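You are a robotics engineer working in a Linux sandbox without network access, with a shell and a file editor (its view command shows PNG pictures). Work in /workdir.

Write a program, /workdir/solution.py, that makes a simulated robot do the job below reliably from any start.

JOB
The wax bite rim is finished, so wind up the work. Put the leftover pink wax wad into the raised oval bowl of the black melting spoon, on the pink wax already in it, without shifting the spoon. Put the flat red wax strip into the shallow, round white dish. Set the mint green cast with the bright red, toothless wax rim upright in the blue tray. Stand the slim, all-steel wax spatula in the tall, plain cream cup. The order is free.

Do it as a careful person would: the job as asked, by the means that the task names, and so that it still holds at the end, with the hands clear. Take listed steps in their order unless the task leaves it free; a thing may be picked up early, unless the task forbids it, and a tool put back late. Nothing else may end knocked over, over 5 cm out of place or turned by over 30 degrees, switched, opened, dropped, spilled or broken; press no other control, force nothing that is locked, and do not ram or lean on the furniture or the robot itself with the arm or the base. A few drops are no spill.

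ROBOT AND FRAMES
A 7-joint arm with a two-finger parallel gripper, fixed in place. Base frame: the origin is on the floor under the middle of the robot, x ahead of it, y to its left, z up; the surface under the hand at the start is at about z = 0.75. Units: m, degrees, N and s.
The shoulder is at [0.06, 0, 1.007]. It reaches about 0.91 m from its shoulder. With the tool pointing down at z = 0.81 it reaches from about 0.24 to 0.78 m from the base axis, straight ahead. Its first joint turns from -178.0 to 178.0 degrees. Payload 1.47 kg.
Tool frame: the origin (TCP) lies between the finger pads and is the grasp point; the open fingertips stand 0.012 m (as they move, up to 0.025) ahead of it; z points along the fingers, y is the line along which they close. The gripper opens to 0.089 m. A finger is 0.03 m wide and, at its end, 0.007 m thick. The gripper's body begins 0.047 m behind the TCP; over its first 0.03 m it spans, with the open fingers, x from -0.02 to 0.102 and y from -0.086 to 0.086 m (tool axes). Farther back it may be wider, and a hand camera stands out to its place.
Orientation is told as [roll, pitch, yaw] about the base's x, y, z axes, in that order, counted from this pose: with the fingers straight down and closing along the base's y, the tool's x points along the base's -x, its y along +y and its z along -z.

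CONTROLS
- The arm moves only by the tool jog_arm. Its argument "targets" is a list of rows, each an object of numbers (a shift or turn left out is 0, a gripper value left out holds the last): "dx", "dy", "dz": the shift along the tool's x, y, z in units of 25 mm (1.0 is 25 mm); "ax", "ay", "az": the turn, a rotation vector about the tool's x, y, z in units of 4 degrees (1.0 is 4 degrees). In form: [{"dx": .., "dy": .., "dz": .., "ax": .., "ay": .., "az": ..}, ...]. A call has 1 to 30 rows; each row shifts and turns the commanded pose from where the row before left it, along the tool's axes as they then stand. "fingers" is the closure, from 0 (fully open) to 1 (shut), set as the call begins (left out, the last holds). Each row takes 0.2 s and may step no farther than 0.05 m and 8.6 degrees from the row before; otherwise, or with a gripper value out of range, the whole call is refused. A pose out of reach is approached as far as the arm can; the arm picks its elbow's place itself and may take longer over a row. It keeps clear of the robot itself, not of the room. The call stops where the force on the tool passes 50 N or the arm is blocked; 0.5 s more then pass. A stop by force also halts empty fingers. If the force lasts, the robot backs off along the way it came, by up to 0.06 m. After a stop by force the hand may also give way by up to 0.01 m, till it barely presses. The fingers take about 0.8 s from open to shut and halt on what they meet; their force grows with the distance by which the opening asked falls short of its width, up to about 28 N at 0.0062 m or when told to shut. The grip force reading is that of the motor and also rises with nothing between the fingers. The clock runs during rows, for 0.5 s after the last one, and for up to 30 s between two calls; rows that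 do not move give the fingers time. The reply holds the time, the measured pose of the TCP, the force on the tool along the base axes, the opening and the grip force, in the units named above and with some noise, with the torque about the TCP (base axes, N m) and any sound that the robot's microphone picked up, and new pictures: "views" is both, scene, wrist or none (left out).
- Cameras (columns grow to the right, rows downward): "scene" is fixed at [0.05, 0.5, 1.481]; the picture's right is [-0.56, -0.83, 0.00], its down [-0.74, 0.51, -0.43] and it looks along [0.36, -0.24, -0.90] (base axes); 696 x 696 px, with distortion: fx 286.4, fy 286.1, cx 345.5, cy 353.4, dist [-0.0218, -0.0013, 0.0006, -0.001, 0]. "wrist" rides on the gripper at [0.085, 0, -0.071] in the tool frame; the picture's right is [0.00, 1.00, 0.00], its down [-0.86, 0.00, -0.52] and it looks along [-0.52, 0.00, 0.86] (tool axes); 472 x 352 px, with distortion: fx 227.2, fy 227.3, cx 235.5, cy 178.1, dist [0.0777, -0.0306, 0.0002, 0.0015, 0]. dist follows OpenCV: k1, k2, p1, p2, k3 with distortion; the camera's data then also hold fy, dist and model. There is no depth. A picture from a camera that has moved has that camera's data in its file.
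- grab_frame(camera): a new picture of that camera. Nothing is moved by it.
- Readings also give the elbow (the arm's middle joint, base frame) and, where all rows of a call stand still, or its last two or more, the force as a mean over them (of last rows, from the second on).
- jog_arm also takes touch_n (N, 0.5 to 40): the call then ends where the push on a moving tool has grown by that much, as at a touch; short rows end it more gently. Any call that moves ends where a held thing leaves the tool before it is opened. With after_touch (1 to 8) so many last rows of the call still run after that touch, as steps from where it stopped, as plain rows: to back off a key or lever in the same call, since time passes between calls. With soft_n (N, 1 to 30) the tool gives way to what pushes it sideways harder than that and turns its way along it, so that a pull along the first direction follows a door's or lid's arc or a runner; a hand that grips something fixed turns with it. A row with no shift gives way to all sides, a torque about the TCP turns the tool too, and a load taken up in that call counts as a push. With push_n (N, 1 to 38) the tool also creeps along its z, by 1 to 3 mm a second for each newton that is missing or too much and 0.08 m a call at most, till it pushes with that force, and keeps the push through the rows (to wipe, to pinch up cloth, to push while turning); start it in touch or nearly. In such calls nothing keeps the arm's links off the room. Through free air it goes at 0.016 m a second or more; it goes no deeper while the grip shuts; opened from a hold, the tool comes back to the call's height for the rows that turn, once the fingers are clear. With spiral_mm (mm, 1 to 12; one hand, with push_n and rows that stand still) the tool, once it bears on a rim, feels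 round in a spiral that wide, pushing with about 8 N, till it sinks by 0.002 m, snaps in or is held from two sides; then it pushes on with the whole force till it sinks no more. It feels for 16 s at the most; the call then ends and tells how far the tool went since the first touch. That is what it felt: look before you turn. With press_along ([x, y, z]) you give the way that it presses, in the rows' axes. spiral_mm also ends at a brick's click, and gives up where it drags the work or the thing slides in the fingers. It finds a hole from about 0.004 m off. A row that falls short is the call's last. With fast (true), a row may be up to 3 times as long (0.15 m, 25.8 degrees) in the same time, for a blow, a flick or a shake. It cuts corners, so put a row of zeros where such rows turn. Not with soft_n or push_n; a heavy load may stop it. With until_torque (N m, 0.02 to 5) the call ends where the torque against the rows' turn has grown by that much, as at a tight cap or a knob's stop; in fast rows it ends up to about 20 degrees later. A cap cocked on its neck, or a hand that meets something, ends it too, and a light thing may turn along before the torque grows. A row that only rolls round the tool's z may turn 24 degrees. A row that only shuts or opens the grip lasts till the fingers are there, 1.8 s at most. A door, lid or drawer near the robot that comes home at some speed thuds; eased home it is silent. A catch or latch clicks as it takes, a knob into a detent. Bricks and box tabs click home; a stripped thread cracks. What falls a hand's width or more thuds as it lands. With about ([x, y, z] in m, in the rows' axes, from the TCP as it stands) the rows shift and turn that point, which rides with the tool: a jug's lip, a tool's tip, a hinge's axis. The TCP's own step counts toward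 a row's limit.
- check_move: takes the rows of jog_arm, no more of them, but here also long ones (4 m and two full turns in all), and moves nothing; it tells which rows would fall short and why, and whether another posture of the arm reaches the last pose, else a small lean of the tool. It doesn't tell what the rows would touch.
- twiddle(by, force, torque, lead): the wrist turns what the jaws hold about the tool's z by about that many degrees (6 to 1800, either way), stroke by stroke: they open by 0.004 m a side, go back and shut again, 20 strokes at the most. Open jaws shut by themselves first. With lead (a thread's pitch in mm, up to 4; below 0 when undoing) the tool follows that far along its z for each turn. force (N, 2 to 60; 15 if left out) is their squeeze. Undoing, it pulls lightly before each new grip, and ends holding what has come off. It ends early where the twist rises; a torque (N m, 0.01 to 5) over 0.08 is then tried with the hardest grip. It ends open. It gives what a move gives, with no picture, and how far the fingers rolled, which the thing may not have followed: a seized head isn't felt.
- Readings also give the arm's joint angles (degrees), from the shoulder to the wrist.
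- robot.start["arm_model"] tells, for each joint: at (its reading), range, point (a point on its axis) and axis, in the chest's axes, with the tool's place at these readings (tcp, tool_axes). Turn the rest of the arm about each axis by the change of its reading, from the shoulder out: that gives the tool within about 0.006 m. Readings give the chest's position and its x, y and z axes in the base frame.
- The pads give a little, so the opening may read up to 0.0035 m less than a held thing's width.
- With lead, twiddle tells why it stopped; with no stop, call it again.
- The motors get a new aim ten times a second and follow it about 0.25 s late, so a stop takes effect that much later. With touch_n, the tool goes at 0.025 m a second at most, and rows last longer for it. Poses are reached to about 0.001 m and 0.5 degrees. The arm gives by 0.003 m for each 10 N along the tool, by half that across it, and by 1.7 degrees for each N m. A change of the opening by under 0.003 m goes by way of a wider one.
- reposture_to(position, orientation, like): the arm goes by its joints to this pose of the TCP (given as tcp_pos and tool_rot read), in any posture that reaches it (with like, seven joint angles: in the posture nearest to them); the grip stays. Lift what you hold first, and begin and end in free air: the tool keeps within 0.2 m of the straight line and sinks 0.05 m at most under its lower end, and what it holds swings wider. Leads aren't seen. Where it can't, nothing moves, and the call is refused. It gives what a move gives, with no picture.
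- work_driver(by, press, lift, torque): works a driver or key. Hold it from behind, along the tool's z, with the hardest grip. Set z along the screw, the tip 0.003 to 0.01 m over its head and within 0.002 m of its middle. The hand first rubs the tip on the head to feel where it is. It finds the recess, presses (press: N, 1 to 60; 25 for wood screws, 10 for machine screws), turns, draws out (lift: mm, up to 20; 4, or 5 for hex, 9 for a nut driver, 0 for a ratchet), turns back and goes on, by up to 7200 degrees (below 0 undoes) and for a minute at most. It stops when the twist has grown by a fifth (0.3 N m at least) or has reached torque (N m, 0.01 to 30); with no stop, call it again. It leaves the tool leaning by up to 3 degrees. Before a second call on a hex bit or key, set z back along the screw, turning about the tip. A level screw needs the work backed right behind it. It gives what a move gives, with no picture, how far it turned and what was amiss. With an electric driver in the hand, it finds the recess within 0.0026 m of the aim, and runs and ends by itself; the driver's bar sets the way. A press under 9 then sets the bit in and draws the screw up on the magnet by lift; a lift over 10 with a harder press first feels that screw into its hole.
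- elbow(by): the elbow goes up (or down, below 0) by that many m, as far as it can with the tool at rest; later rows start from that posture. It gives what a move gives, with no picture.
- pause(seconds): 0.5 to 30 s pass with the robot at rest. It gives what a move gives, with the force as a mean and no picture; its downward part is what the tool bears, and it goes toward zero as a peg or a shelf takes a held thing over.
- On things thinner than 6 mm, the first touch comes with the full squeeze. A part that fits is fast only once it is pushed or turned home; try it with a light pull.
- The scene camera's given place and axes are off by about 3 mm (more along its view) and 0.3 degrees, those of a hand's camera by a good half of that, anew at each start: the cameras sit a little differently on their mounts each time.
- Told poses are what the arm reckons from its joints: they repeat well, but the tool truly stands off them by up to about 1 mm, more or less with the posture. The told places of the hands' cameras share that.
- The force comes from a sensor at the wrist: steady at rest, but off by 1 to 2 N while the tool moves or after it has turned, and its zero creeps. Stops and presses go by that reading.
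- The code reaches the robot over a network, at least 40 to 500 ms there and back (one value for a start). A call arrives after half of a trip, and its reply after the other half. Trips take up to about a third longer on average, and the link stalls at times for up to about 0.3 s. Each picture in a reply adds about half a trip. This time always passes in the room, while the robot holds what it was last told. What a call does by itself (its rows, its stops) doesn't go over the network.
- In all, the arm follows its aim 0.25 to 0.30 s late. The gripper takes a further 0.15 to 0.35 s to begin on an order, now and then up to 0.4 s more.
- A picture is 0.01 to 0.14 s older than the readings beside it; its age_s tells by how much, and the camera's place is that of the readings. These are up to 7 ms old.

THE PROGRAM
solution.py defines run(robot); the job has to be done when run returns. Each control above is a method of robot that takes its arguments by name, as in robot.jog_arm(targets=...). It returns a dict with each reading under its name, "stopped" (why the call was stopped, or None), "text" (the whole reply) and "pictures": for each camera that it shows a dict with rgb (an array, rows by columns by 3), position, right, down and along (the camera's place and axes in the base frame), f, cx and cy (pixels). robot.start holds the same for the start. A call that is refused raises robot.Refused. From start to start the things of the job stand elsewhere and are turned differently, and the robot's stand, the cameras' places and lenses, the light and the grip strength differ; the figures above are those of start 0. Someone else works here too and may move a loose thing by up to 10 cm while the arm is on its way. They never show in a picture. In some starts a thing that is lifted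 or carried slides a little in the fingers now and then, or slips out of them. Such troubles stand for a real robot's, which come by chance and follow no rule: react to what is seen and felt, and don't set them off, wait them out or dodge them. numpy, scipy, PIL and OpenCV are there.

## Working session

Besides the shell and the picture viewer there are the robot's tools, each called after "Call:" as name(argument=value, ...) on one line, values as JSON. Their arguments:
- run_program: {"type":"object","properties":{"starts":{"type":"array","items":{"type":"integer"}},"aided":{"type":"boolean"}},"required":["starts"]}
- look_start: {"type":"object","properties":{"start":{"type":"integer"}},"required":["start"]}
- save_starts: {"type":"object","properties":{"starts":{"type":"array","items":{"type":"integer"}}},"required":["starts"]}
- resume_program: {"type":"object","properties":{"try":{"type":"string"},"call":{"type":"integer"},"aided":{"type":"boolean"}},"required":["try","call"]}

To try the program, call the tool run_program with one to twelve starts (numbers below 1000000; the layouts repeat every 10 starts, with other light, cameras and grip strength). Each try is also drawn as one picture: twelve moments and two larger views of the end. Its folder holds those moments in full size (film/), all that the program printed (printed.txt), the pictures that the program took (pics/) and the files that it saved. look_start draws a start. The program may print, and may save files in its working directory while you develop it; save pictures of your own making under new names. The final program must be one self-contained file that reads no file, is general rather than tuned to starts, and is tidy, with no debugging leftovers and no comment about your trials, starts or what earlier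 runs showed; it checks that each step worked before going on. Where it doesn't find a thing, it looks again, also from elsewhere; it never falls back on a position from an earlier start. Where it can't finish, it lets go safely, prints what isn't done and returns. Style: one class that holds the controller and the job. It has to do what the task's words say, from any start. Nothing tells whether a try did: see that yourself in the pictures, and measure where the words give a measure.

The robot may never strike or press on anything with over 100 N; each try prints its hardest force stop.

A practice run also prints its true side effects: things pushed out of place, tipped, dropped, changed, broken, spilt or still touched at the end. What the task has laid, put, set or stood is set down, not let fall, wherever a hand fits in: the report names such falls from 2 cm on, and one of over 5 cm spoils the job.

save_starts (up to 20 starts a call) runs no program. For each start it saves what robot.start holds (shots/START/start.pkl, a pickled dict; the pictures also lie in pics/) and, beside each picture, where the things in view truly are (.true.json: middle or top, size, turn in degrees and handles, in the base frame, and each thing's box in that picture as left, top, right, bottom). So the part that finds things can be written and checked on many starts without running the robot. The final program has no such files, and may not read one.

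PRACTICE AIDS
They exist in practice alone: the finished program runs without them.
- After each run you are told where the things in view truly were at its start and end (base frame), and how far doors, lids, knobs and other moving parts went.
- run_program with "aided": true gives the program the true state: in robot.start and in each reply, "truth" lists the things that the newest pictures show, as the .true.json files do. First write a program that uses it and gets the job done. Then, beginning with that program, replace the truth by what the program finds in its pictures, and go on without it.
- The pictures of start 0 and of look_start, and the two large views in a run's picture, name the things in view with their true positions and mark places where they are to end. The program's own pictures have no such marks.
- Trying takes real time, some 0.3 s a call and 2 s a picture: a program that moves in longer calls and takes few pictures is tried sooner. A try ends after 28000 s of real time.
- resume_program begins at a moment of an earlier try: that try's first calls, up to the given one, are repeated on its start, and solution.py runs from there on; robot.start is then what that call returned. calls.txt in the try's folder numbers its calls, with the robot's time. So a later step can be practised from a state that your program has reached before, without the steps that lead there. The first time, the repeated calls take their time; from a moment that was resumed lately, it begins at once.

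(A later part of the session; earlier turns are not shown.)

```bash
cd /workdir/dev && ls -la && cat p0_head.py p1_geom.py
```

```text
total 96
drwxr-xr-x 2 agent agent  4096 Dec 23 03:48 .
drwxr-xr-x 7 agent agent  4096 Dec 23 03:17 ..
-rw-r--r-- 1 agent agent  6301 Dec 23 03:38 aided_job.py
-rw-r--r-- 1 agent agent  2753 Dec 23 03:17 base.py
-rw-r--r-- 1 agent agent   599 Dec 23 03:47 castm.py
-rw-r--r-- 1 agent agent   757 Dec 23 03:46 data.py
-rw-r--r-- 1 agent agent   307 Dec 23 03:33 ed.py
-rw-r--r-- 1 agent agent  3231 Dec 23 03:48 ev.py
-rw-r--r-- 1 agent agent  1400 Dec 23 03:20 geo.py
-rw-r--r-- 1 agent agent   517 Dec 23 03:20 mont.py
-rw-r--r-- 1 agent agent  3715 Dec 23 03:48 p0_head.py
-rw-r--r-- 1 agent agent  7106 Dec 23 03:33 p1_geom.py
-rw-r--r-- 1 agent agent  6580 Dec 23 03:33 p2_motion.py
-rw-r--r-- 1 agent agent 16971 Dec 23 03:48 p3_vision.py
-rw-r--r-- 1 agent agent  6197 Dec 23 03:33 p4_plan.py
-rw-r--r-- 1 agent agent  1914 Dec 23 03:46 stats.py
"""Winds up the wax work at a dental bench: wad, strip, cast and spatula go to their places.

Lengths are in m and angles in degrees. A pose is (position, rotation matrix) of the TCP in the
base frame; a spot is (x, y, heading) of a thing on the bench.
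"""
from itertools import product

import cv2
import numpy as np
from scipy.spatial.transform import Rotation

TABLE = 0.75
UP = np.array([0.0, 0.0, 1.0])

# The robot.
DOWN = np.diag([-1.0, 1.0, -1.0])
CAMERA = np.array([0.085, 0.0, -0.071])
FULL_GAP = 0.0893
TIP_AT_GAP = ([0.0, 0.008, 0.022, 0.036, 0.049, 0.062, 0.076, 0.089],
              [0.0243, 0.0248, 0.025, 0.0245, 0.0229, 0.0203, 0.0168, 0.0121])
HAND_LENGTH, WRIST_OFFSET = 0.247, 0.076
WRIST_REACH = (0.17, 0.638)
MIDDLE_SPIN = 15   # the tool swivels half a turn to either side of this
HOVER = 0.055      # height over the grasp for the last look
RELEASE = 0.014    # by how much the fingers open to let go

# Things to move: size along and across the heading, height, the fingertips' height over the
# bench in the grasp, and the openings at which the thing is rightly held.
LOADS = {
    "cast": dict(goal="tray", size=(0.060, 0.063, 0.031), tips=0.005, held=(0.048, 0.070)),
    "strip": dict(goal="dish", size=(0.046, 0.012, 0.005), tips=0.001, held=(0.007, 0.016)),
    "wad": dict(goal="bowl", size=(0.040, 0.026, 0.020), tips=0.006, held=(0.016, 0.032)),
    "spatula": dict(goal="cup", size=(0.165, 0.006, 0.006), tips=0.001, held=(0.0015, 0.009)),
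}
# Where they go: heights of the floor and the rim over the bench, and the outer size.
GOALS = {
    "tray": dict(floor=0.004, rim=0.030, size=(0.160, 0.110)),
    "dish": dict(floor=0.003, rim=0.016, size=(0.093, 0.093)),
    "bowl": dict(floor=0.068, rim=0.074, size=(0.066, 0.041)),
    "cup": dict(floor=0.007, rim=0.095, size=(0.067, 0.067)),
}
TIN_OFFSET, TIN_RADIUS, TIN_HEIGHT = 0.095, 0.034, 0.038

# Marks on the upright cast, in mm: toward its front, to its left, up.
CAST_RIM = [(-11, -23.5, 28), (-5, -22.5, 28), (1, -21, 28), (7, -18.5, 28), (13, -15, 28),
            (18, -10, 28), (21, -4, 28), (22, 2, 28), (21.5, 8, 28), (20, 13, 28), (3, 22, 27)]
CAST_MINT = [(-23, -23, 19), (-23, -11, 16), (-24, 0, 16), (-24, 11, 16), (-22, 22, 25), (-11, 22, 26)]
CAST_PALATE = [(-10, -9, 19), (-11, 9, 19), (2, -6, 19), (2, 8, 19), (-5, 0, 19)]

# A fit scores 1 where all of a thing's marks are seen as they should be.
FOUND, STILL_THERE = 0.6, 0.42

# What stands on and over the desk, counted from the middle of its front edge:
# (left, right), (front, back), (bottom, top) and a radius that is added all round.
DESK_LENGTH = 0.80
DESK_FITTINGS = {
    "lamp": ((0.066, 0.066), (0.172, 0.172), (0.0, 0.035), 0.043),
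    "flame": ((0.066, 0.066), (0.172, 0.172), (0.0, 0.08), 0.012),
    "torch": ((0.324, 0.324), (0.107, 0.107), (0.0, 0.15), 0.028),
    "lighter": ((0.18, 0.25), (0.17, 0.30), (0.0, 0.015), 0.0),
    "left cases": ((-0.33, -0.04), (0.185, 0.50), (0.0, 0.05), 0.0),
    "middle cases": ((-0.04, 0.14), (0.225, 0.50), (0.0, 0.04), 0.0),
    "right cases": ((0.23, 0.40), (0.18, 0.50), (0.0, 0.08), 0.0),
    "piles": ((-0.40, 0.40), (0.27, 0.50), (0.0, 0.20), 0.0),
    "phone": ((-0.45, -0.32), (0.17, 0.50), (0.0, 0.16), 0.0),
    "shelf": ((-0.42, 0.42), (0.185, 0.50), (0.21, 0.80), 0.0),
    "post": ((0.38, 0.55), (0.17, 0.50), (0.0, 1.50), 0.0),
}


class WaxBench:
    """The controller and the job."""

    def __init__(self, robot):
        self.robot = robot
        self.state = robot.start
        self.shoulder = np.add(robot.start["chest position"], robot.start["arm_model"]["point"][0])
        self.spots = {}
        self.placed = set()
        self.load = None
        self.load_pose = None

    # ------------------------------------------------------------------ geometry

    @staticmethod
    def wrap(angle):
        return (angle + 180) % 360 - 180

    @staticmethod
    def unit(heading):
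        return np.array([np.cos(np.radians(heading)), np.sin(np.radians(heading)), 0.0])

    @staticmethod
    def heading(vector):
        return np.degrees(np.arctan2(vector[1], vector[0]))

    @staticmethod
    def turn(rotation_vector):
        return Rotation.from_rotvec(rotation_vector, degrees=True).as_matrix()

    @staticmethod
    def point(spot, height=0.0):
        return np.array([spot[0], spot[1], TABLE + height])

    @staticmethod
    def tip(gap):
        """How far the fingertips stand ahead of the TCP."""
        return np.interp(gap, *TIP_AT_GAP)

    def azimuth(self, point):
        return self.heading(point[:2] - self.shoulder[:2])

    def attitude(self, facing, lean=(0, 0, 0)):
        """The tool with its camera toward a heading and its fingers swung out along `lean`."""
        return self.turn(np.cross(lean, UP)) @ self.turn(UP * (facing - 180)) @ DOWN

    def facing_and_lean(self, rotation):
        axis = rotation[:, 2]
        lean = self.unit(self.heading(axis)) * np.degrees(np.arccos(np.clip(-axis[2], -1, 1)))
        return self.heading(self.turn(np.cross(UP, lean)) @ rotation[:, 0]), lean

    def spin(self, pose):
        """The tool's swivel from where its camera stands on the side away from the robot."""
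        swivel = self.facing_and_lean(pose[1])[0] - self.azimuth(pose[0])
        return MIDDLE_SPIN + self.wrap(swivel - MIDDLE_SPIN)

    def wrist(self, pose):
        """The wrist's centre and the direction of its bending axis."""
        axis = pose[1][:, 2]
        knuckle = pose[0] - HAND_LENGTH * axis
        across = np.cross(axis, self.shoulder - knuckle)
        across /= np.linalg.norm(across) + 1e-9
        return knuckle + WRIST_OFFSET * np.cross(across, axis), across

    def in_reach(self, pose):
        distance = np.linalg.norm(self.wrist(pose)[0] - self.shoulder)
        return WRIST_REACH[0] < distance < WRIST_REACH[1]

    def on_desk(self, right, back, height=0.0):
        desk = self.spots["desk"]
        return self.point(desk, height) + right * self.unit(desk[2]) + back * self.unit(desk[2] + 90)

    # ------------------------------------------------------------------ clearance

    def obstacles(self, without=()):
        """Upright rounded boxes as rows of: centre (3), heading, half sizes (3), radius."""
        boxes = []

        def add(foot, heading, length, width, height, radius=0.0):
            boxes.append([*(foot + UP * height / 2), heading,
                          length / 2 - radius, width / 2 - radius, height / 2, radius])

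        for name, spot in self.spots.items():
            if name in without or name == self.load:
                continue
            foot, along, across = self.point(spot), self.unit(spot[2]), self.unit(spot[2] + 90)
            if name == "desk":
                for right, back, height, radius in DESK_FITTINGS.values():
                    add(self.on_desk(np.mean(right), np.mean(back), height[0]), spot[2],
                        np.ptp(right) + 2 * radius, np.ptp(back) + 2 * radius, np.ptp(height), radius)
            elif name in LOADS:
                add(foot, spot[2], *LOADS[name]["size"], min(LOADS[name]["size"][:2]) / 3)
            elif name == "tray":
                (length, width), rim = GOALS[name]["size"], GOALS[name]["rim"]
                for side in (-0.5, 0.5):
                    add(foot + side * (length - 0.008) * along, spot[2], 0.008, width, rim)
                    add(foot + side * (width - 0.008) * across, spot[2], length, 0.008, rim)
            elif name == "bowl":
                (length, width), rim = GOALS[name]["size"], GOALS[name]["rim"]
                heap = 0.016 * ("wad" in self.placed)
                add(foot + UP * (rim - 0.016), spot[2], length, width, 0.016 + heap, width / 2)
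                add(foot - 0.055 * along + UP * TIN_HEIGHT, spot[2], 0.055, 0.012, rim - TIN_HEIGHT)
                add(foot - TIN_OFFSET * along, 0, 2 * TIN_RADIUS, 2 * TIN_RADIUS, TIN_HEIGHT, TIN_RADIUS)
            else:
                width, rim = GOALS[name]["size"][0], GOALS[name]["rim"]
                add(foot, 0, width, width, rim, width / 2)
                if name == "cup" and "spatula" in self.placed:
                    add(foot + UP * rim, 0, 0.13, 0.13, 0.075, 0.065)
        return np.reshape(boxes, (-1, 8))

    def hand_balls(self, gap):
        """The hand as rows of: centre (3) in the tool frame, radius."""
        tip, pad = self.tip(gap), gap / 2
        balls = [(0, 0, -0.074, 0.028), (-0.043, 0, -0.102, 0.03), (0.092, 0, -0.085, 0.026),
                 (0.06, 0, -0.11, 0.015), (0, 0, -0.18, 0.05), (0, 0, -HAND_LENGTH, 0.052)]
        for side in (-1, 1):
            for x, (back, radius) in product((-0.011, 0, 0.011),
                                             ((0.004, 0.0045), (0.014, 0.006), (0.027, 0.007))):
                balls.append((x, side * (pad + radius), tip - back, radius))
            balls += [(0, side * (pad + 0.011), tip - 0.044, 0.016),
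                      (0, side * (pad + 0.018), tip - 0.06, 0.018),
                      (0, side * (0.042 + 0.28 * gap), -0.066, 0.02),
                      (0, side * 0.027, -0.074, 0.028), (0, side * 0.02, -0.105, 0.036),
                      (0, side * 0.018, -0.14, 0.038)]
        return np.array(balls)

    def load_balls(self):
        """The held thing, in the same form."""
        length, width, height = LOADS[self.load]["size"]
        radius = height / 2
        centre, axes = self.load_pose
        grid = product(np.linspace(-1, 1, int(length / height) + 1) * (length / 2 - radius),
                       (radius - width / 2, width / 2 - radius))
        return np.array([[*(centre + axes @ (x, y, 0)), radius] for x, y in grid])

    def clearance(self, poses, balls, boxes):
        """The least distance between the boxes and the balls, with the wrist, at these poses."""
        if not len(boxes):
            return np.inf
        centres = []
        for pose in poses:
            wrist, across = self.wrist(pose)
            centres += [pose[0] + balls[:, :3] @ pose[1].T, wrist + np.outer((-0.06, 0, 0.06), across)]
        radii = np.tile(np.append(balls[:, 3], [0.052] * 3), len(poses))
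        x, y, z = np.moveaxis(np.vstack(centres)[:, None] - boxes[:, :3], 2, 0)
        cos, sin = np.cos(np.radians(boxes[:, 3])), np.sin(np.radians(boxes[:, 3]))

        def outside(a, b):
            return np.hypot(np.maximum(a, 0), np.maximum(b, 0)) + np.minimum(np.maximum(a, b), 0)

        level = outside(abs(x * cos + y * sin) - boxes[:, 4], abs(y * cos - x * sin) - boxes[:, 5])
        return (outside(level - boxes[:, 7], abs(z) - boxes[:, 6]) - radii[:, None]).min()

    @staticmethod
    def headroom(poses, balls):
        """The least height of the balls over the bench."""
        return min((p[2] + balls[:, :3] @ r[2] - balls[:, 3]).min() for p, r in poses) - TABLE
```

```bash
cd /workdir/dev && cat p2_motion.py p4_plan.py
```

```text
    # ------------------------------------------------------------------ motion

    @property
    def pose(self):
        rotation = Rotation.from_euler("xyz", self.state["tool_rot"], degrees=True)
        return np.array(self.state["tcp_pos"]), rotation.as_matrix() @ DOWN

    @property
    def gap(self):
        return self.state["finger_gap"]

    @staticmethod
    def rows(poses):
        """The rows of jog_arm that lead from the first pose through the others."""
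        rows = []
        for (p, r), (next_p, next_r) in zip(poses, poses[1:]):
            shift = r.T @ (next_p - p) / 0.025
            turn = Rotation.from_matrix(r.T @ next_r).as_rotvec(degrees=True) / 4
            rows.append(dict(zip(("dx", "dy", "dz", "ax", "ay", "az"), map(float, (*shift, *turn)))))
        return rows

    def line(self, start, end, pace, near_sweep=0.0):
        """Eased poses along a straight line; the tool swivels the way that is nearest near_sweep."""
        (facing, lean), (end_facing, end_lean) = (self.facing_and_lean(p[1]) for p in (start, end))
        sweep = near_sweep + self.wrap(end_facing - facing - near_sweep)
        steps = max(np.linalg.norm(end[0] - start[0]) / 0.045,
                    (abs(sweep) + np.linalg.norm(end_lean - lean)) / 7.8) / pace
        shares = np.cumsum([0.5] + [1.0] * int(steps) + [0.5])
        return [(start[0] + t * (end[0] - start[0]),
                 self.attitude(facing + t * sweep, lean + t * (end_lean - lean)))
                for t in shares / shares[-1]]

    def spin_now(self):
        by_joint = -self.state["joint angles"][6]
        return by_joint + self.wrap(self.spin(self.pose) - by_joint)

    def route(self, end):
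        """Up, across and down to a pose, no higher than the things on the way call for."""
        start, pace = self.pose, 0.7 if self.load else 1.0
        sweep = self.spin(end) - self.spin_now() + self.wrap(self.azimuth(end[0]) - self.azimuth(start[0]))
        balls, boxes = self.hand_balls(self.gap if self.load else FULL_GAP), self.obstacles()
        balls = np.vstack([balls, self.load_balls() if self.load else self.hand_balls(0.02)])
        best = None
        for level, inward in product(np.arange(0.04, 0.36, 0.02), (0.0, 0.05, 0.1)):
            first, last = ((p + UP * max(0.0, TABLE + level - p[2]), r) for p, r in (start, end))
            across = self.line(first, last, pace, sweep)
            bow = inward * np.sin(np.linspace(0, np.pi, len(across) + 1)[1:])
            across = [(p - b * self.unit(self.azimuth(p)), r) for (p, r), b in zip(across, bow)]
            stretch = max(np.linalg.norm(self.wrist(p)[0] - self.shoulder) for p in across)
            room = min(self.clearance(across, balls, boxes), self.headroom(across, balls),
                       WRIST_REACH[1] + 0.02 - stretch)
            if best is None or room > best[0] + 0.001:
                best = room, first, across, last
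            if room >= 0.015:
                break
        _, first, across, last = best
        rise = self.line(start, first, pace) if first[0][2] > start[0][2] else []
        sink = self.line(last, end, pace) if last[0][2] > end[0][2] else []
        return rise + across + sink

    def follow(self, poses, **options):
        """Runs through the poses. Returns whether the last one was reached without a stop."""
        rows = []
        for row in self.rows([self.pose] + poses):
            parts = int(max(np.linalg.norm([row[k + a] for a in "xyz"]) for k in "da") / 1.99) + 1
            rows += [{key: value / parts for key, value in row.items()}] * parts
        for first in range(0, len(rows), 30):
            self.state = self.robot.jog_arm(targets=rows[first:first + 30], **options)
            if self.state["stopped"]:
                return False
        return self.miss(poses[-1]) < 0.012

    def miss(self, pose):
        """How far the tool is off a pose, with a turn counted at a hand's length."""
        here = self.pose
        angle = Rotation.from_matrix(here[1].T @ pose[1]).magnitude()
        return max(np.linalg.norm(here[0] - pose[0]), 0.1 * angle)

    def slide(self, pose, pace=0.5, **options):
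        return self.follow(self.line(self.pose, pose, pace), **options)

    def shift(self, vector, pace=0.5, **options):
        return self.slide((self.pose[0] + vector, self.pose[1]), pace, **options)

    def travel(self, pose, gap=None):
        """Goes to a pose by a free route, and sets the opening on the way if one is given."""
        options = {} if gap is None else {"fingers": self.closure(gap)}
        return self.follow(self.route(pose), **options)

    def can_travel(self, pose):
        path = self.route(pose)
        path = path[::-(len(path) // 29 + 1)][::-1]
        return "would fall short" not in self.robot.check_move(targets=self.rows([self.pose] + path))

    def lookout(self, azimuth, radius=0.47, height=0.42):
        """A high pose, clear of everything, from which the hand camera overlooks the bench."""
        rotation = self.attitude(azimuth, 25 * self.unit(azimuth))
        return self.point(self.shoulder, height) + radius * self.unit(azimuth) - rotation @ CAMERA, rotation

    def right_elbow(self, azimuth):
        """Where the elbow has drifted to the side, brings it back on top, high over the bench."""
        if abs(self.state["joint angles"][2]) < 55:
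            return
        if self.travel(self.lookout(azimuth, 0.52, 0.45)):
            try:
                self.state = self.robot.reposture_to(
                    position=self.state["tcp_pos"], orientation=self.state["tool_rot"],
                    like=[float(azimuth), -20, 0, 125, 0, 45, 0])
            except self.robot.Refused:
                self.state = self.robot.elbow(by=0.2)

    def feel(self, vector, force, step=0.0015):
        """Creeps along a vector. Returns whether it ended at a touch."""
        position, rotation = self.pose
        count = int(np.linalg.norm(vector) / step) + 1
        self.follow([(position + vector * (i + 1) / count, rotation) for i in range(count)], touch_n=force)
        return bool(self.state["stopped"])

    @staticmethod
    def closure(gap):
        return float(np.clip(1 - gap / FULL_GAP, 0, 1))

    def set_gap(self, gap):
        """Moves the fingers and waits till they rest."""
        self.state = self.robot.jog_arm(targets=[{}] * 3, fingers=self.closure(gap))
        for _ in range(4):
            before = self.gap
            self.state = self.robot.jog_arm(targets=[{}])
            if abs(self.gap - before) < 0.0006:
                break

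    # ------------------------------------------------------------------ planning

    @staticmethod
    def crowding(room):
        """The cost of having so little room."""
        return 100 * max(0.0, 0.02 - room) + 2000 * max(0.0, 0.003 - room)

    def viewpoint(self, target, distance, spin, steady=False):
        """A free pose from which the hand camera looks down on the target, near the given spin."""
        balls, boxes = self.hand_balls(self.gap if self.load else FULL_GAP), self.obstacles()
        if self.load:
            balls = np.vstack([balls, self.load_balls()])
        sight = self.turn([0, -16 if self.load else -22, 0])[:, 2]
        outward = self.azimuth(target)
        options = []
        for turn, lean, rise in product(np.clip(spin + np.arange(-180, 181, 30), -150, 150),
                                        (0, 10, 20, 30, 40), (0.0, 0.04, 0.08)):
            for toward in {outward, outward + turn * (lean > 0)}:
                rotation = self.attitude(outward + turn, lean * self.unit(toward))
                pose = target - rotation @ (CAMERA + (distance + rise) * sight), rotation
                slant = np.degrees(np.arccos(-(rotation @ sight)[2]))
                cost = abs(turn - spin) / 90 + (lean if steady else slant) / 20 + 15 * rise
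                options.append((cost + 50 * (not self.in_reach(pose)), pose))
        best = None
        for cost, pose in sorted(options, key=lambda option: option[0]):
            if best and cost > best[0]:
                break
            cost += self.crowding(self.clearance([pose], balls, boxes) - 0.005)
            if best is None or cost < best[0]:
                best = cost, pose
        return best[1]

    def grasps(self, name):
        """Ways to grasp a thing, the best first: (cost, pose, opening, its pose in the tool)."""
        spec, spot = LOADS[name], self.spots[name]
        _, width, height = spec["size"]
        # Each hold: the camera's side and the grip's shift, both from the thing's heading; a cost.
        holds = {"cast": [(90, 0, 0), (270, 0, 0), (0, -0.007, 0.7), (180, -0.007, 0.7)],
                 "strip": [(side, shift, 60 * abs(shift)) for side in (0, 180) for shift in (0, -0.012, 0.012)],
                 "wad": [(0, 0, 0), (180, 0, 0)],
                 "spatula": [(0, 0.036, 0), (180, -0.036, 0), (180, 0.036, 2.5), (0, -0.036, 2.5)]}[name]
        leans = [(0, 0), (0, 5), (0, -5)] + [(s * a, 0) for a in (5, 10, 15, 22, 30) for s in (1, -1)]
        boxes, options = self.obstacles(without=[name]), []
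        for (side, shift, cost), (pitch, roll), play in product(holds, leans, (0.026, 0.014)):
            facing, gap = spot[2] + side, min(width + play, FULL_GAP)
            rotation = self.attitude(facing, pitch * self.unit(facing) + roll * self.unit(facing + 90))
            tips = spec["tips"] + 0.015 * abs(rotation[2, 0]) + (width / 2 + 0.007) * abs(rotation[2, 1])
            position = self.point(spot, tips) + shift * self.unit(spot[2]) - self.tip(width) * rotation[:, 2]
            poses = [(position + UP * rise, rotation) for rise in (0.0, 0.025, HOVER, 0.08)]
            if not (self.in_reach(poses[0]) and self.in_reach(poses[2])):
                continue
            room = self.clearance(poses, self.hand_balls(gap), boxes)
            if room > -0.003:
                cost += (self.crowding(room) + abs(pitch) / 7 + abs(roll) / 2.5 + 80 * (0.026 - play)
                         + (self.spin(poses[0]) / 200) ** 2)
                centre = rotation.T @ (self.point(spot, height / 2) - position) * (1, 0, 1)
                options.append((cost, poses[0], gap, (centre, rotation.T @ self.turn(UP * facing))))
        return sorted(options, key=lambda option: option[0])

    def set_downs(self):
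        """Ways to set the held thing down, the best first: (cost, pose over the goal, last pose)."""
        name, (centre, axes) = self.load, self.load_pose
        goal = LOADS[name]["goal"]
        spec, spot = GOALS[goal], self.spots[goal]
        outward = self.azimuth(spot)
        # Each way: the thing's heading, its lean, its middle's shift from the goal's middle; a cost.
        if name == "spatula":
            flip = 180 * (centre @ axes[:, 0] > 0)
            ways = [(outward + a + flip, 72 * self.unit(outward + a), 0.015 * self.unit(outward + a), 0)
                    for a in (-105, -90, -75, -60, -45, 45, 60, 75, 90, 105)]
        elif name == "wad":
            ways = [(spot[2] + side + a, np.zeros(3), 0, abs(a) / 10)
                    for side in (0, 180) for a in (0, -12, 12, -24, 24)]
        elif name == "strip":
            ways = [(outward + a, lean * self.unit(outward), -back * self.unit(outward), lean / 5 + 50 * back)
                    for a in range(-150, 151, 30) for lean in range(0, 41, 5) for back in (0, 0.008)]
        else:
            ways = [(spot[2] + a, lean * self.unit(outward), shift * self.unit(spot[2]), lean / 2 + 40 * abs(shift))
                    for a in range(0, 360, 15) for lean in (0, 6, 12) for shift in (0, -0.02, 0.02)]
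        load, hand = self.load_balls(), self.hand_balls(min(self.gap + RELEASE, FULL_GAP))
        boxes, options = self.obstacles(without=[] if goal == "tray" else [goal]), []
        for heading, lean, shift, cost in ways:
            rotation = self.turn(np.cross(lean, UP)) @ self.turn(UP * heading) @ axes.T
            position = self.point(spot) + shift - rotation @ centre
            position[2] += spec["floor"] - self.headroom([(position, rotation)], load)
            last = position, rotation
            over = position + UP * (spec["rim"] - spec["floor"] + 0.02), rotation
            if name == "spatula":
                over = over[0] + 0.8 * shift, rotation
                cost += 10 * abs(np.linalg.norm(self.wrist(last)[0] - self.shoulder) - 0.42)
            if self.in_reach(last) and self.in_reach(over):
                room = self.clearance([over, last], hand, boxes)
                cost += self.crowding(room) + abs(self.spin(last) - self.spin_now()) / 200
                if room > -0.003:
                    options.append((cost, over, last))
        return sorted(options, key=lambda option: option[0])
```

```bash
cd /workdir/dev && cat p3_vision.py
```

```text
    # ------------------------------------------------------------------ pictures

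    def make_view(self, picture, on_hand=True):
        """(projection matrix, image) with the lens straightened and the hand blanked out.

        The image's channels are logarithms, so that shadows and exposure hardly matter:
        of the brightness, of red over green and of blue over green.
        """
        lens = np.array([[picture["f"], 0, picture["cx"]],
                         [0, picture.get("fy", picture["f"]), picture["cy"]], [0, 0, 1]])
        axes = np.array([picture["right"], picture["down"], picture["along"]])
        matrix = lens @ np.column_stack([axes, -axes @ picture["position"]])
        rgb = cv2.GaussianBlur(np.asarray(picture["rgb"], np.float32), (0, 0), 0.5)
        red, green, blue = np.moveaxis(np.log(rgb + 8), 2, 0)
        maps = cv2.initUndistortRectifyMap(lens, np.asarray(picture.get("dist", [0.0] * 5), float),
                                           None, lens, red.shape[::-1], cv2.CV_32FC1)
        image = cv2.remap(np.dstack([(red + green + blue) / 3, red - green, blue - green]),
                          *maps, cv2.INTER_LINEAR, borderValue=[np.nan] * 3)
        if on_hand:
            for part in self.blind_parts():
                pixels = self.project(matrix, self.pose[0] + part @ self.pose[1].T)
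                cv2.fillConvexPoly(image, cv2.convexHull(pixels.astype(np.int32)), [np.nan] * 3)
        return matrix, image

    def blind_parts(self):
        """Corners, in the tool frame, of what blocks the hand camera's sight."""
        pad, tip = self.gap / 2, self.tip(self.gap)
        finger = np.array([(x, pad + y, tip + z) for x in (-0.018, 0.018) for y, z in
                           ((-0.002, 0.002), (0.011, 0.002), (0.04, -0.05), (0.06, -0.07), (-0.008, -0.07))])
        parts = [finger, finger * (1, -1, 1)]
        if self.load:
            centre, axes = self.load_pose
            corners = np.array(list(product((-0.5, 0.5), repeat=3))) * np.add(LOADS[self.load]["size"], 0.006)
            parts.append(centre + corners @ axes.T)
        return parts

    def snap(self):
        """A view from the hand camera, taken once the arm has come to rest."""
        self.state = self.robot.jog_arm(targets=[{}], views="wrist")
        return self.make_view(self.state["pictures"]["wrist"])

    @staticmethod
    def project(matrix, points):
        scaled = points @ matrix[:, :3].T + matrix[:, 3]
        return np.clip(scaled[..., :2] / np.maximum(scaled[..., 2:], 1e-6), -5000, 5000)

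    @staticmethod
    def eye(view):
        return -np.linalg.solve(view[0][:, :3], view[0][:, 3])

    def cast_rays(self, view, pixels, height):
        """Where the rays through these pixels meet the level at a height over the bench."""
        rays = np.column_stack([pixels, np.ones(len(pixels))]) @ np.linalg.inv(view[0][:, :3]).T
        eye = self.eye(view)
        return (eye + rays * (TABLE + height - eye[2]) / np.minimum(rays[:, 2:], -1e-6))[:, :2]

    def sample(self, view, points):
        """The three channels at an array of rows of points; NaN where they aren't in sight."""
        pixels = self.project(view[0], points).astype(np.float32)
        values = cv2.remap(view[1], pixels, None, cv2.INTER_LINEAR, borderValue=[np.nan] * 3)
        return np.moveaxis(values, 2, 0)

    def probe(self, view, spots, marks):
        """The three channels at a thing's marks (in its own frame), for each spot that it may have."""
        x, y, z = np.reshape(marks, (-1, 3)).T
        cos, sin = np.cos(np.radians(spots[:, 2:])), np.sin(np.radians(spots[:, 2:]))
        points = np.stack([spots[:, :1] + x * cos - y * sin, spots[:, 1:2] + x * sin + y * cos,
                           TABLE + z + 0 * cos], axis=-1)
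        return self.sample(view, points).reshape(3, len(spots), *np.shape(marks)[:-1])

    @staticmethod
    def rings(size, squareness, offsets, height, count=20):
        """Marks round an oval (squareness 2) or a box, by offset from its edge and by direction."""
        angles = (np.arange(count) + 0.5) * 2 * np.pi / count
        rays = np.column_stack([np.cos(angles), np.sin(angles)])
        edge = rays / np.linalg.norm(rays, squareness, axis=1, keepdims=True)
        normals = np.sign(edge) * abs(edge) ** (squareness - 1) / size[:2]
        normals /= np.linalg.norm(normals, axis=1, keepdims=True)
        marks = edge * size[:2] / 2 + np.multiply.outer(offsets, normals)
        return np.dstack([marks, np.full(marks.shape[:2], height)])

    @staticmethod
    def ramp(value, zero, one):
        return np.clip((value - zero) / (one - zero), 0, 1)

    @staticmethod
    def seen_mean(values, axis, unseen=np.nan):
        count = np.isfinite(values).sum(axis, keepdims=True)
        return np.where(count, np.nansum(values, axis, keepdims=True) / np.maximum(count, 1), unseen)

    @staticmethod
    def wax(colour):
        """High for red and salmon; nil for grey, for the orange wood and for the lilac mat."""
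        return np.maximum(colour[1] - np.maximum(1.6 * colour[2], -1.2 * colour[2] - 0.02), 0)

    def mint(self, colour):
        return self.ramp(-colour[1] - 2 * np.maximum(colour[2], 0), 0.11, 0.2)

    def blue(self, colour):
        return self.ramp(np.minimum(colour[2], -colour[1]), 0.05, 0.14)

    def grey(self, colour):
        return self.ramp(np.hypot(colour[1], colour[2]), 0.25, 0.13)

    # ------------------------------------------------------------------ what things look like
    # Each method rates, for each spot, a row of marks: 1 if as expected, NaN if out of sight.

    def rate_wax(self, view, spots, marks):
        wax = self.wax(self.probe(view, spots, marks))
        level = self.seen_mean(wax[:, 0], 1)
        filled = self.ramp(wax / np.maximum(level, 0.16)[:, None], 0.2, 0.8)
        return filled[:, :3].mean(1) - filled[:, 3:].mean(1), level

    def rate_wad(self, view, spots):
        marks = self.rings((0.040, 0.027), 2.7, (-0.008, -0.004, -0.002, 0.002, 0.0045, 0.008), 0.011)
        edge, level = self.rate_wax(view, spots, marks)
        return edge * self.ramp(level, 0.8, 0.62) * self.ramp(level, 0.12, 0.24)

    def rate_strip(self, view, spots):
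        marks = self.rings(LOADS["strip"]["size"], 12, (-0.004, -0.003, -0.0015, 0.0015, 0.003, 0.006), 0.004)
        return self.rate_wax(view, spots, marks)[0]

    def rate_cast(self, view, spots):
        spread = np.array([(0, 0, 0), (3, 0, 0), (-3, 0, 0), (0, 3, 0), (0, -3, 0)])[:, None]
        rim, mint, palate = (self.probe(view, spots, (spread + marks) / 1000)
                             for marks in (CAST_RIM, CAST_MINT, CAST_PALATE))
        parts = [self.ramp(self.wax(rim), 0.15, 0.5).mean(1), self.mint(mint).mean(1),
                 self.ramp(np.minimum(palate[1], palate[2]), 0.1, 0.22).mean(1)]
        weakest = np.min([self.seen_mean(part, 1, 1.0) for part in parts], axis=0)
        return np.hstack(parts) * self.ramp(weakest, -0.3, 0.4)

    def rate_spatula(self, view, spots):
        """A thin grey ridge with the same cross-section all along, and none beyond its ends."""
        along, across = np.linspace(-0.1035, 0.1035, 70), np.linspace(-0.0072, 0.0072, 13)
        marks = np.array([[(x, y, 0.0035) for y in across] for x in along])
        colour = self.probe(view, spots, marks).reshape(3, len(spots), 35, 2, 13).mean(3)
        light = colour[0]
        flanks = light[..., :2].mean(-1), light[..., -2:].mean(-1)
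        section = light - np.linspace(*flanks, 13, axis=-1)
        usual = self.seen_mean(section[:, 7:28], 1)
        alike = self.ramp((section * usual).sum(-1) / ((usual ** 2).sum(-1) + 1e-6), 0.1, 0.5)
        ridge = (np.maximum(light[..., 4:9].max(-1) - np.maximum(*flanks), 0)
                 + np.maximum(np.minimum(*flanks) - light[..., 3:10].min(-1), 0))
        present = self.ramp(ridge, 0.03, 0.13) * (0.35 + 0.65 * alike)
        beyond = np.maximum(self.seen_mean(present[:, :3], 1, 0.3), self.seen_mean(present[:, -3:], 1, 0.3))
        tint = self.seen_mean(np.hypot(*colour[1:, :, 7:28, 5:8].mean(-1)), 1)
        return (present[:, 4:31] - 0.5 * beyond) * self.ramp(tint, 0.2, 0.09) + 0.2 - tint

    def rate_tray(self, view, spots):
        rim, size = GOALS["tray"]["rim"], np.array(GOALS["tray"]["size"])
        offsets = -0.012, -0.005, -0.002, 0.002, 0.005, 0.012
        blue = np.minimum(self.blue(self.probe(view, spots, self.rings(size, 14, offsets, rim, 32))),
                          self.blue(self.probe(view, spots, self.rings(size - 0.008, 14, offsets, 0.004, 32))))
        return blue[:, :3].mean(1) - blue[:, 3:].mean(1)

    def rate_dish(self, view, spots):
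        spec = GOALS["dish"]
        colour = self.probe(view, spots, self.rings(spec["size"], 2, (-0.025, -0.012, -0.0015, 0.002, 0.005),
                                                    spec["rim"], 24))
        white = colour[0] - 1.5 * np.hypot(colour[1], colour[2])
        step = white[:, 2:3] - white[:, 3:]
        edge = 0.75 * self.ramp(step, 0, 0.15).mean(1) + 0.25 * self.ramp(step[:, 0], 0, 0.8)
        brighter = self.seen_mean(white[:, :2].mean(1) - white[:, 4], 1)
        hollow = self.seen_mean(white[:, 2] - white[:, :2].mean(1), 1)
        return edge * self.grey(colour)[:, :2].mean(1) * self.ramp(brighter, -0.05, 0.1) * self.ramp(hollow, 0.35, 0.15)

    def rate_cup(self, view, spots):
        """A thin pale ring round a shaded hollow."""
        spec = GOALS["cup"]
        colour = self.probe(view, spots, self.rings(spec["size"], 2, (-0.02, -0.007, -0.002, 0.003), spec["rim"], 24))
        deep, wall, rim, outside = np.moveaxis(colour[0], 1, 0)
        ring = (0.35 * self.ramp(rim - wall, -0.03, 0.1) + 0.45 * self.ramp(rim - outside, -0.03, 0.12)
                + 0.2 * self.ramp(2 * rim - wall - outside, 0, 1.2))
        hollow = self.ramp(self.seen_mean(rim - deep, 1), 0.0, 0.25)
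        return ring * self.grey(colour)[:, :3].min(1) * hollow

    def rate_bowl(self, view, spots):
        """Pink wax in a black oval, with the pale tin that bears the spoon behind it."""
        wax = self.probe(view, spots, self.rings((0.053, 0.032), 2, (-0.008, -0.003, -0.0015), 0.068))
        rim = self.probe(view, spots, self.rings((0.053, 0.032), 2, (0.0015, 0.003), 0.07))
        pink = self.ramp(wax[1, :, :2], 0.03, 0.12) * self.ramp(wax[2, :, :2], -0.2, -0.08)
        framed = self.ramp(wax[0, :, 1:].mean(1) - rim[0].mean(1), 0.0, 0.8)
        tin = self.probe(view, spots, self.rings([2 * TIN_RADIUS] * 2, 2, (-0.016, -0.003, 0.005), TIN_HEIGHT, 12)
                         - (TIN_OFFSET, 0, 0))
        pale = self.ramp(tin[0, :, :2] - tin[0, :, 2:], 0.0, 0.4).mean(1) * self.grey(tin)[:, 0]
        return pink.mean(1) * (0.2 + 0.8 * framed) * (0.5 + 0.55 * self.seen_mean(pale, 1, 0.5))

    def rate_desk(self, view, spots):
        """The wooden top with its mat, between the grey bench and the floor."""
        end, steps = DESK_LENGTH / 2, (0.006, 0.015, 0.03, 0.06)
        wood = [(side * (end - a), b, 0) for side in (-1, 1) for a in steps + (0.1, 0.14) for b in steps]
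        beside = [(side * (end + a), b, 0) for side in (-1, 1) for a in steps for b in steps]
        before = [(a, -b, 0) for a in np.linspace(-0.38, 0.38, 9) for b in steps]
        mat = [(a, b, 0) for a in (-0.18, -0.15, 0.13, 0.17, 0.2) for b in (0.03, 0.06, 0.1, 0.14)]
        wood, around, mat = (self.probe(view, spots, marks) for marks in (wood, beside + before, mat))
        orange = [self.ramp(np.minimum(colour[1] + 0.05, -colour[2]), 0.08, 0.2) for colour in (wood, around)]
        lilac = self.ramp(np.minimum(mat[1], mat[2] + 0.03), -0.03, 0.04)
        plain = (1 - orange[1]) * self.ramp(around[1], 0.16, 0.06)
        return 2 * np.hstack([orange[0], plain, lilac]) - 1

    # ------------------------------------------------------------------ finding things

    def score(self, name, views, spots, share=0.7):
        """How well each spot fits the views; it counts less if under this share of marks is in sight."""
        scores = []
        for chunk in np.array_split(spots, len(spots) // 2000 + 1):
            rates = np.array([getattr(self, "rate_" + name)(view, chunk) for view in views])
            in_sight = np.isfinite(rates).any(0).mean(1)
            scores.append(self.seen_mean(rates, (0, 2), 0.0).ravel() * np.minimum(in_sight / share, 1))
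        return np.concatenate(scores)

    def fit(self, name, views, spot, share=0.7):
        """Climbs from a spot to the best one near it: (score, spot)."""
        step, turn = {"desk": (0.016, 4), "tray": (0.006, 6), "spatula": (0.002, 1.5),
                      "dish": (0.002, 0), "cup": (0.002, 0)}.get(name, (0.002, 6))
        moves = np.array(list(product((0, -1, 1), repeat=3))) * (step, step, turn)
        if name == "spatula":
            moves = np.vstack([moves, np.outer(np.arange(-12, 13, 3), (step, 0, 0))])
        for scale in (1, 0.5, 0.25):
            for _ in range(8):
                trials = spot + scale * moves @ self.turn(UP * spot[2]).T
                scores = self.score(name, views, trials, share)
                spot = trials[scores.argmax()]
                if scores.argmax() == 0:
                    break
        return scores.max(), spot

    def guesses(self, name, view):
        """Spots worth rating, by what the view shows at them."""
        colour = np.moveaxis(view[1], 2, 0)
        if name == "spatula":
            return self.line_guesses(view)
        # Each: the pixels that may be its middle, their height, the grid's pitch and the headings.
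        likely, height, pitch, headings = {
            "wad": (self.wax(colour) > 0.2, 0.011, 0.004, range(0, 180, 30)),
            "strip": (self.wax(colour) > 0.1, 0.004, 0.004, range(0, 180, 15)),
            "cast": (np.minimum(colour[1], colour[2]) > 0.2, 0.019, 0.005, range(0, 360, 20)),
            "bowl": (self.wax(colour) > 0.15, 0.068, 0.004, range(0, 360, 20)),
            "tray": (self.blue(colour) > 0.5, 0.03, 0.012, range(0, 180, 15)),
            "dish": (self.grey(colour) > 0.5, 0.016, 0.004, [0]),
            "cup": (self.grey(colour) > 0.5, 0.095, 0.003, [0]),
            "desk": (np.isfinite(colour[0]), 0.0, 0.035, range(0, 360, 10))}[name]
        if name in ("tray", "dish"):
            likely |= colour[1] > 0.2
        places = self.cast_rays(view, np.argwhere(likely)[:, ::-1], height)
        places = places[np.linalg.norm(places - self.shoulder[:2], axis=1) < 0.95]
        cells = np.unique(np.round(places / pitch) @ (1, 1j)) * pitch
        return np.column_stack([np.repeat(cells.real, len(headings)), np.repeat(cells.imag, len(headings)),
                                np.tile(headings, len(cells))])

    def line_guesses(self, view):
        """Spots along the straight edges in a view."""
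        light = np.nan_to_num((view[1][..., 0] - 3.2) * 105).clip(0, 255).astype(np.uint8)
        lines = cv2.createLineSegmentDetector(scale=1.0).detect(light)[0]
        spots = []
        if lines is not None:
            for a, b in self.cast_rays(view, lines.reshape(-1, 2), 0.0035).reshape(-1, 2, 2):
                if 0.02 < np.linalg.norm(b - a) < 0.18:
                    heading = self.heading(b - a)
                    spots += [(*((a + b) / 2 + x * self.unit(heading)[:2] + y * self.unit(heading + 90)[:2]), heading)
                              for x in np.linspace(-0.06, 0.06, 9) for y in (-0.002, 0, 0.002)]
        return np.reshape(spots, (-1, 3))

    def plausible(self, name, spots):
        """Which spots lie in the open part of the bench, before the robot."""
        offsets = spots[:, :2] - self.shoulder[:2]
        good = abs(np.linalg.norm(offsets, axis=1) - 0.56) < 0.37
        if name == "desk":
            return good & (abs(self.wrap(spots[:, 2] + 90 - self.heading(offsets.T))) < 65)
        if "desk" in self.spots:
            desk = self.spots["desk"]
            right, back = ((spots[:, :2] - desk[:2]) @ self.turn(UP * desk[2])[:2, :2]).T
            good &= (back < 0.21) | (abs(right) > DESK_LENGTH / 2 + 0.05)
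        return good

    def search(self, name, views, near=None, radius=0.16):
        """The best fit of a thing anywhere in the views, or near a spot: (score, spot)."""
        best = 0.0, None
        for view in views:
            spots = self.guesses(name, view)
            spots = spots[self.plausible(name, spots)]
            if near is not None:
                spots = spots[np.linalg.norm(spots[:, :2] - near[:2], axis=1) < radius]
            if not len(spots):
                continue
            scores = self.score(name, [view], spots)
            for _ in range(4):
                if scores.max() < 0.25:
                    break
                spot = spots[scores.argmax()]
                scores[np.linalg.norm(spots[:, :2] - spot[:2], axis=1) < 0.02] = 0
                best = max(best, self.fit(name, views, spot), key=lambda fit: fit[0])
        return best
```

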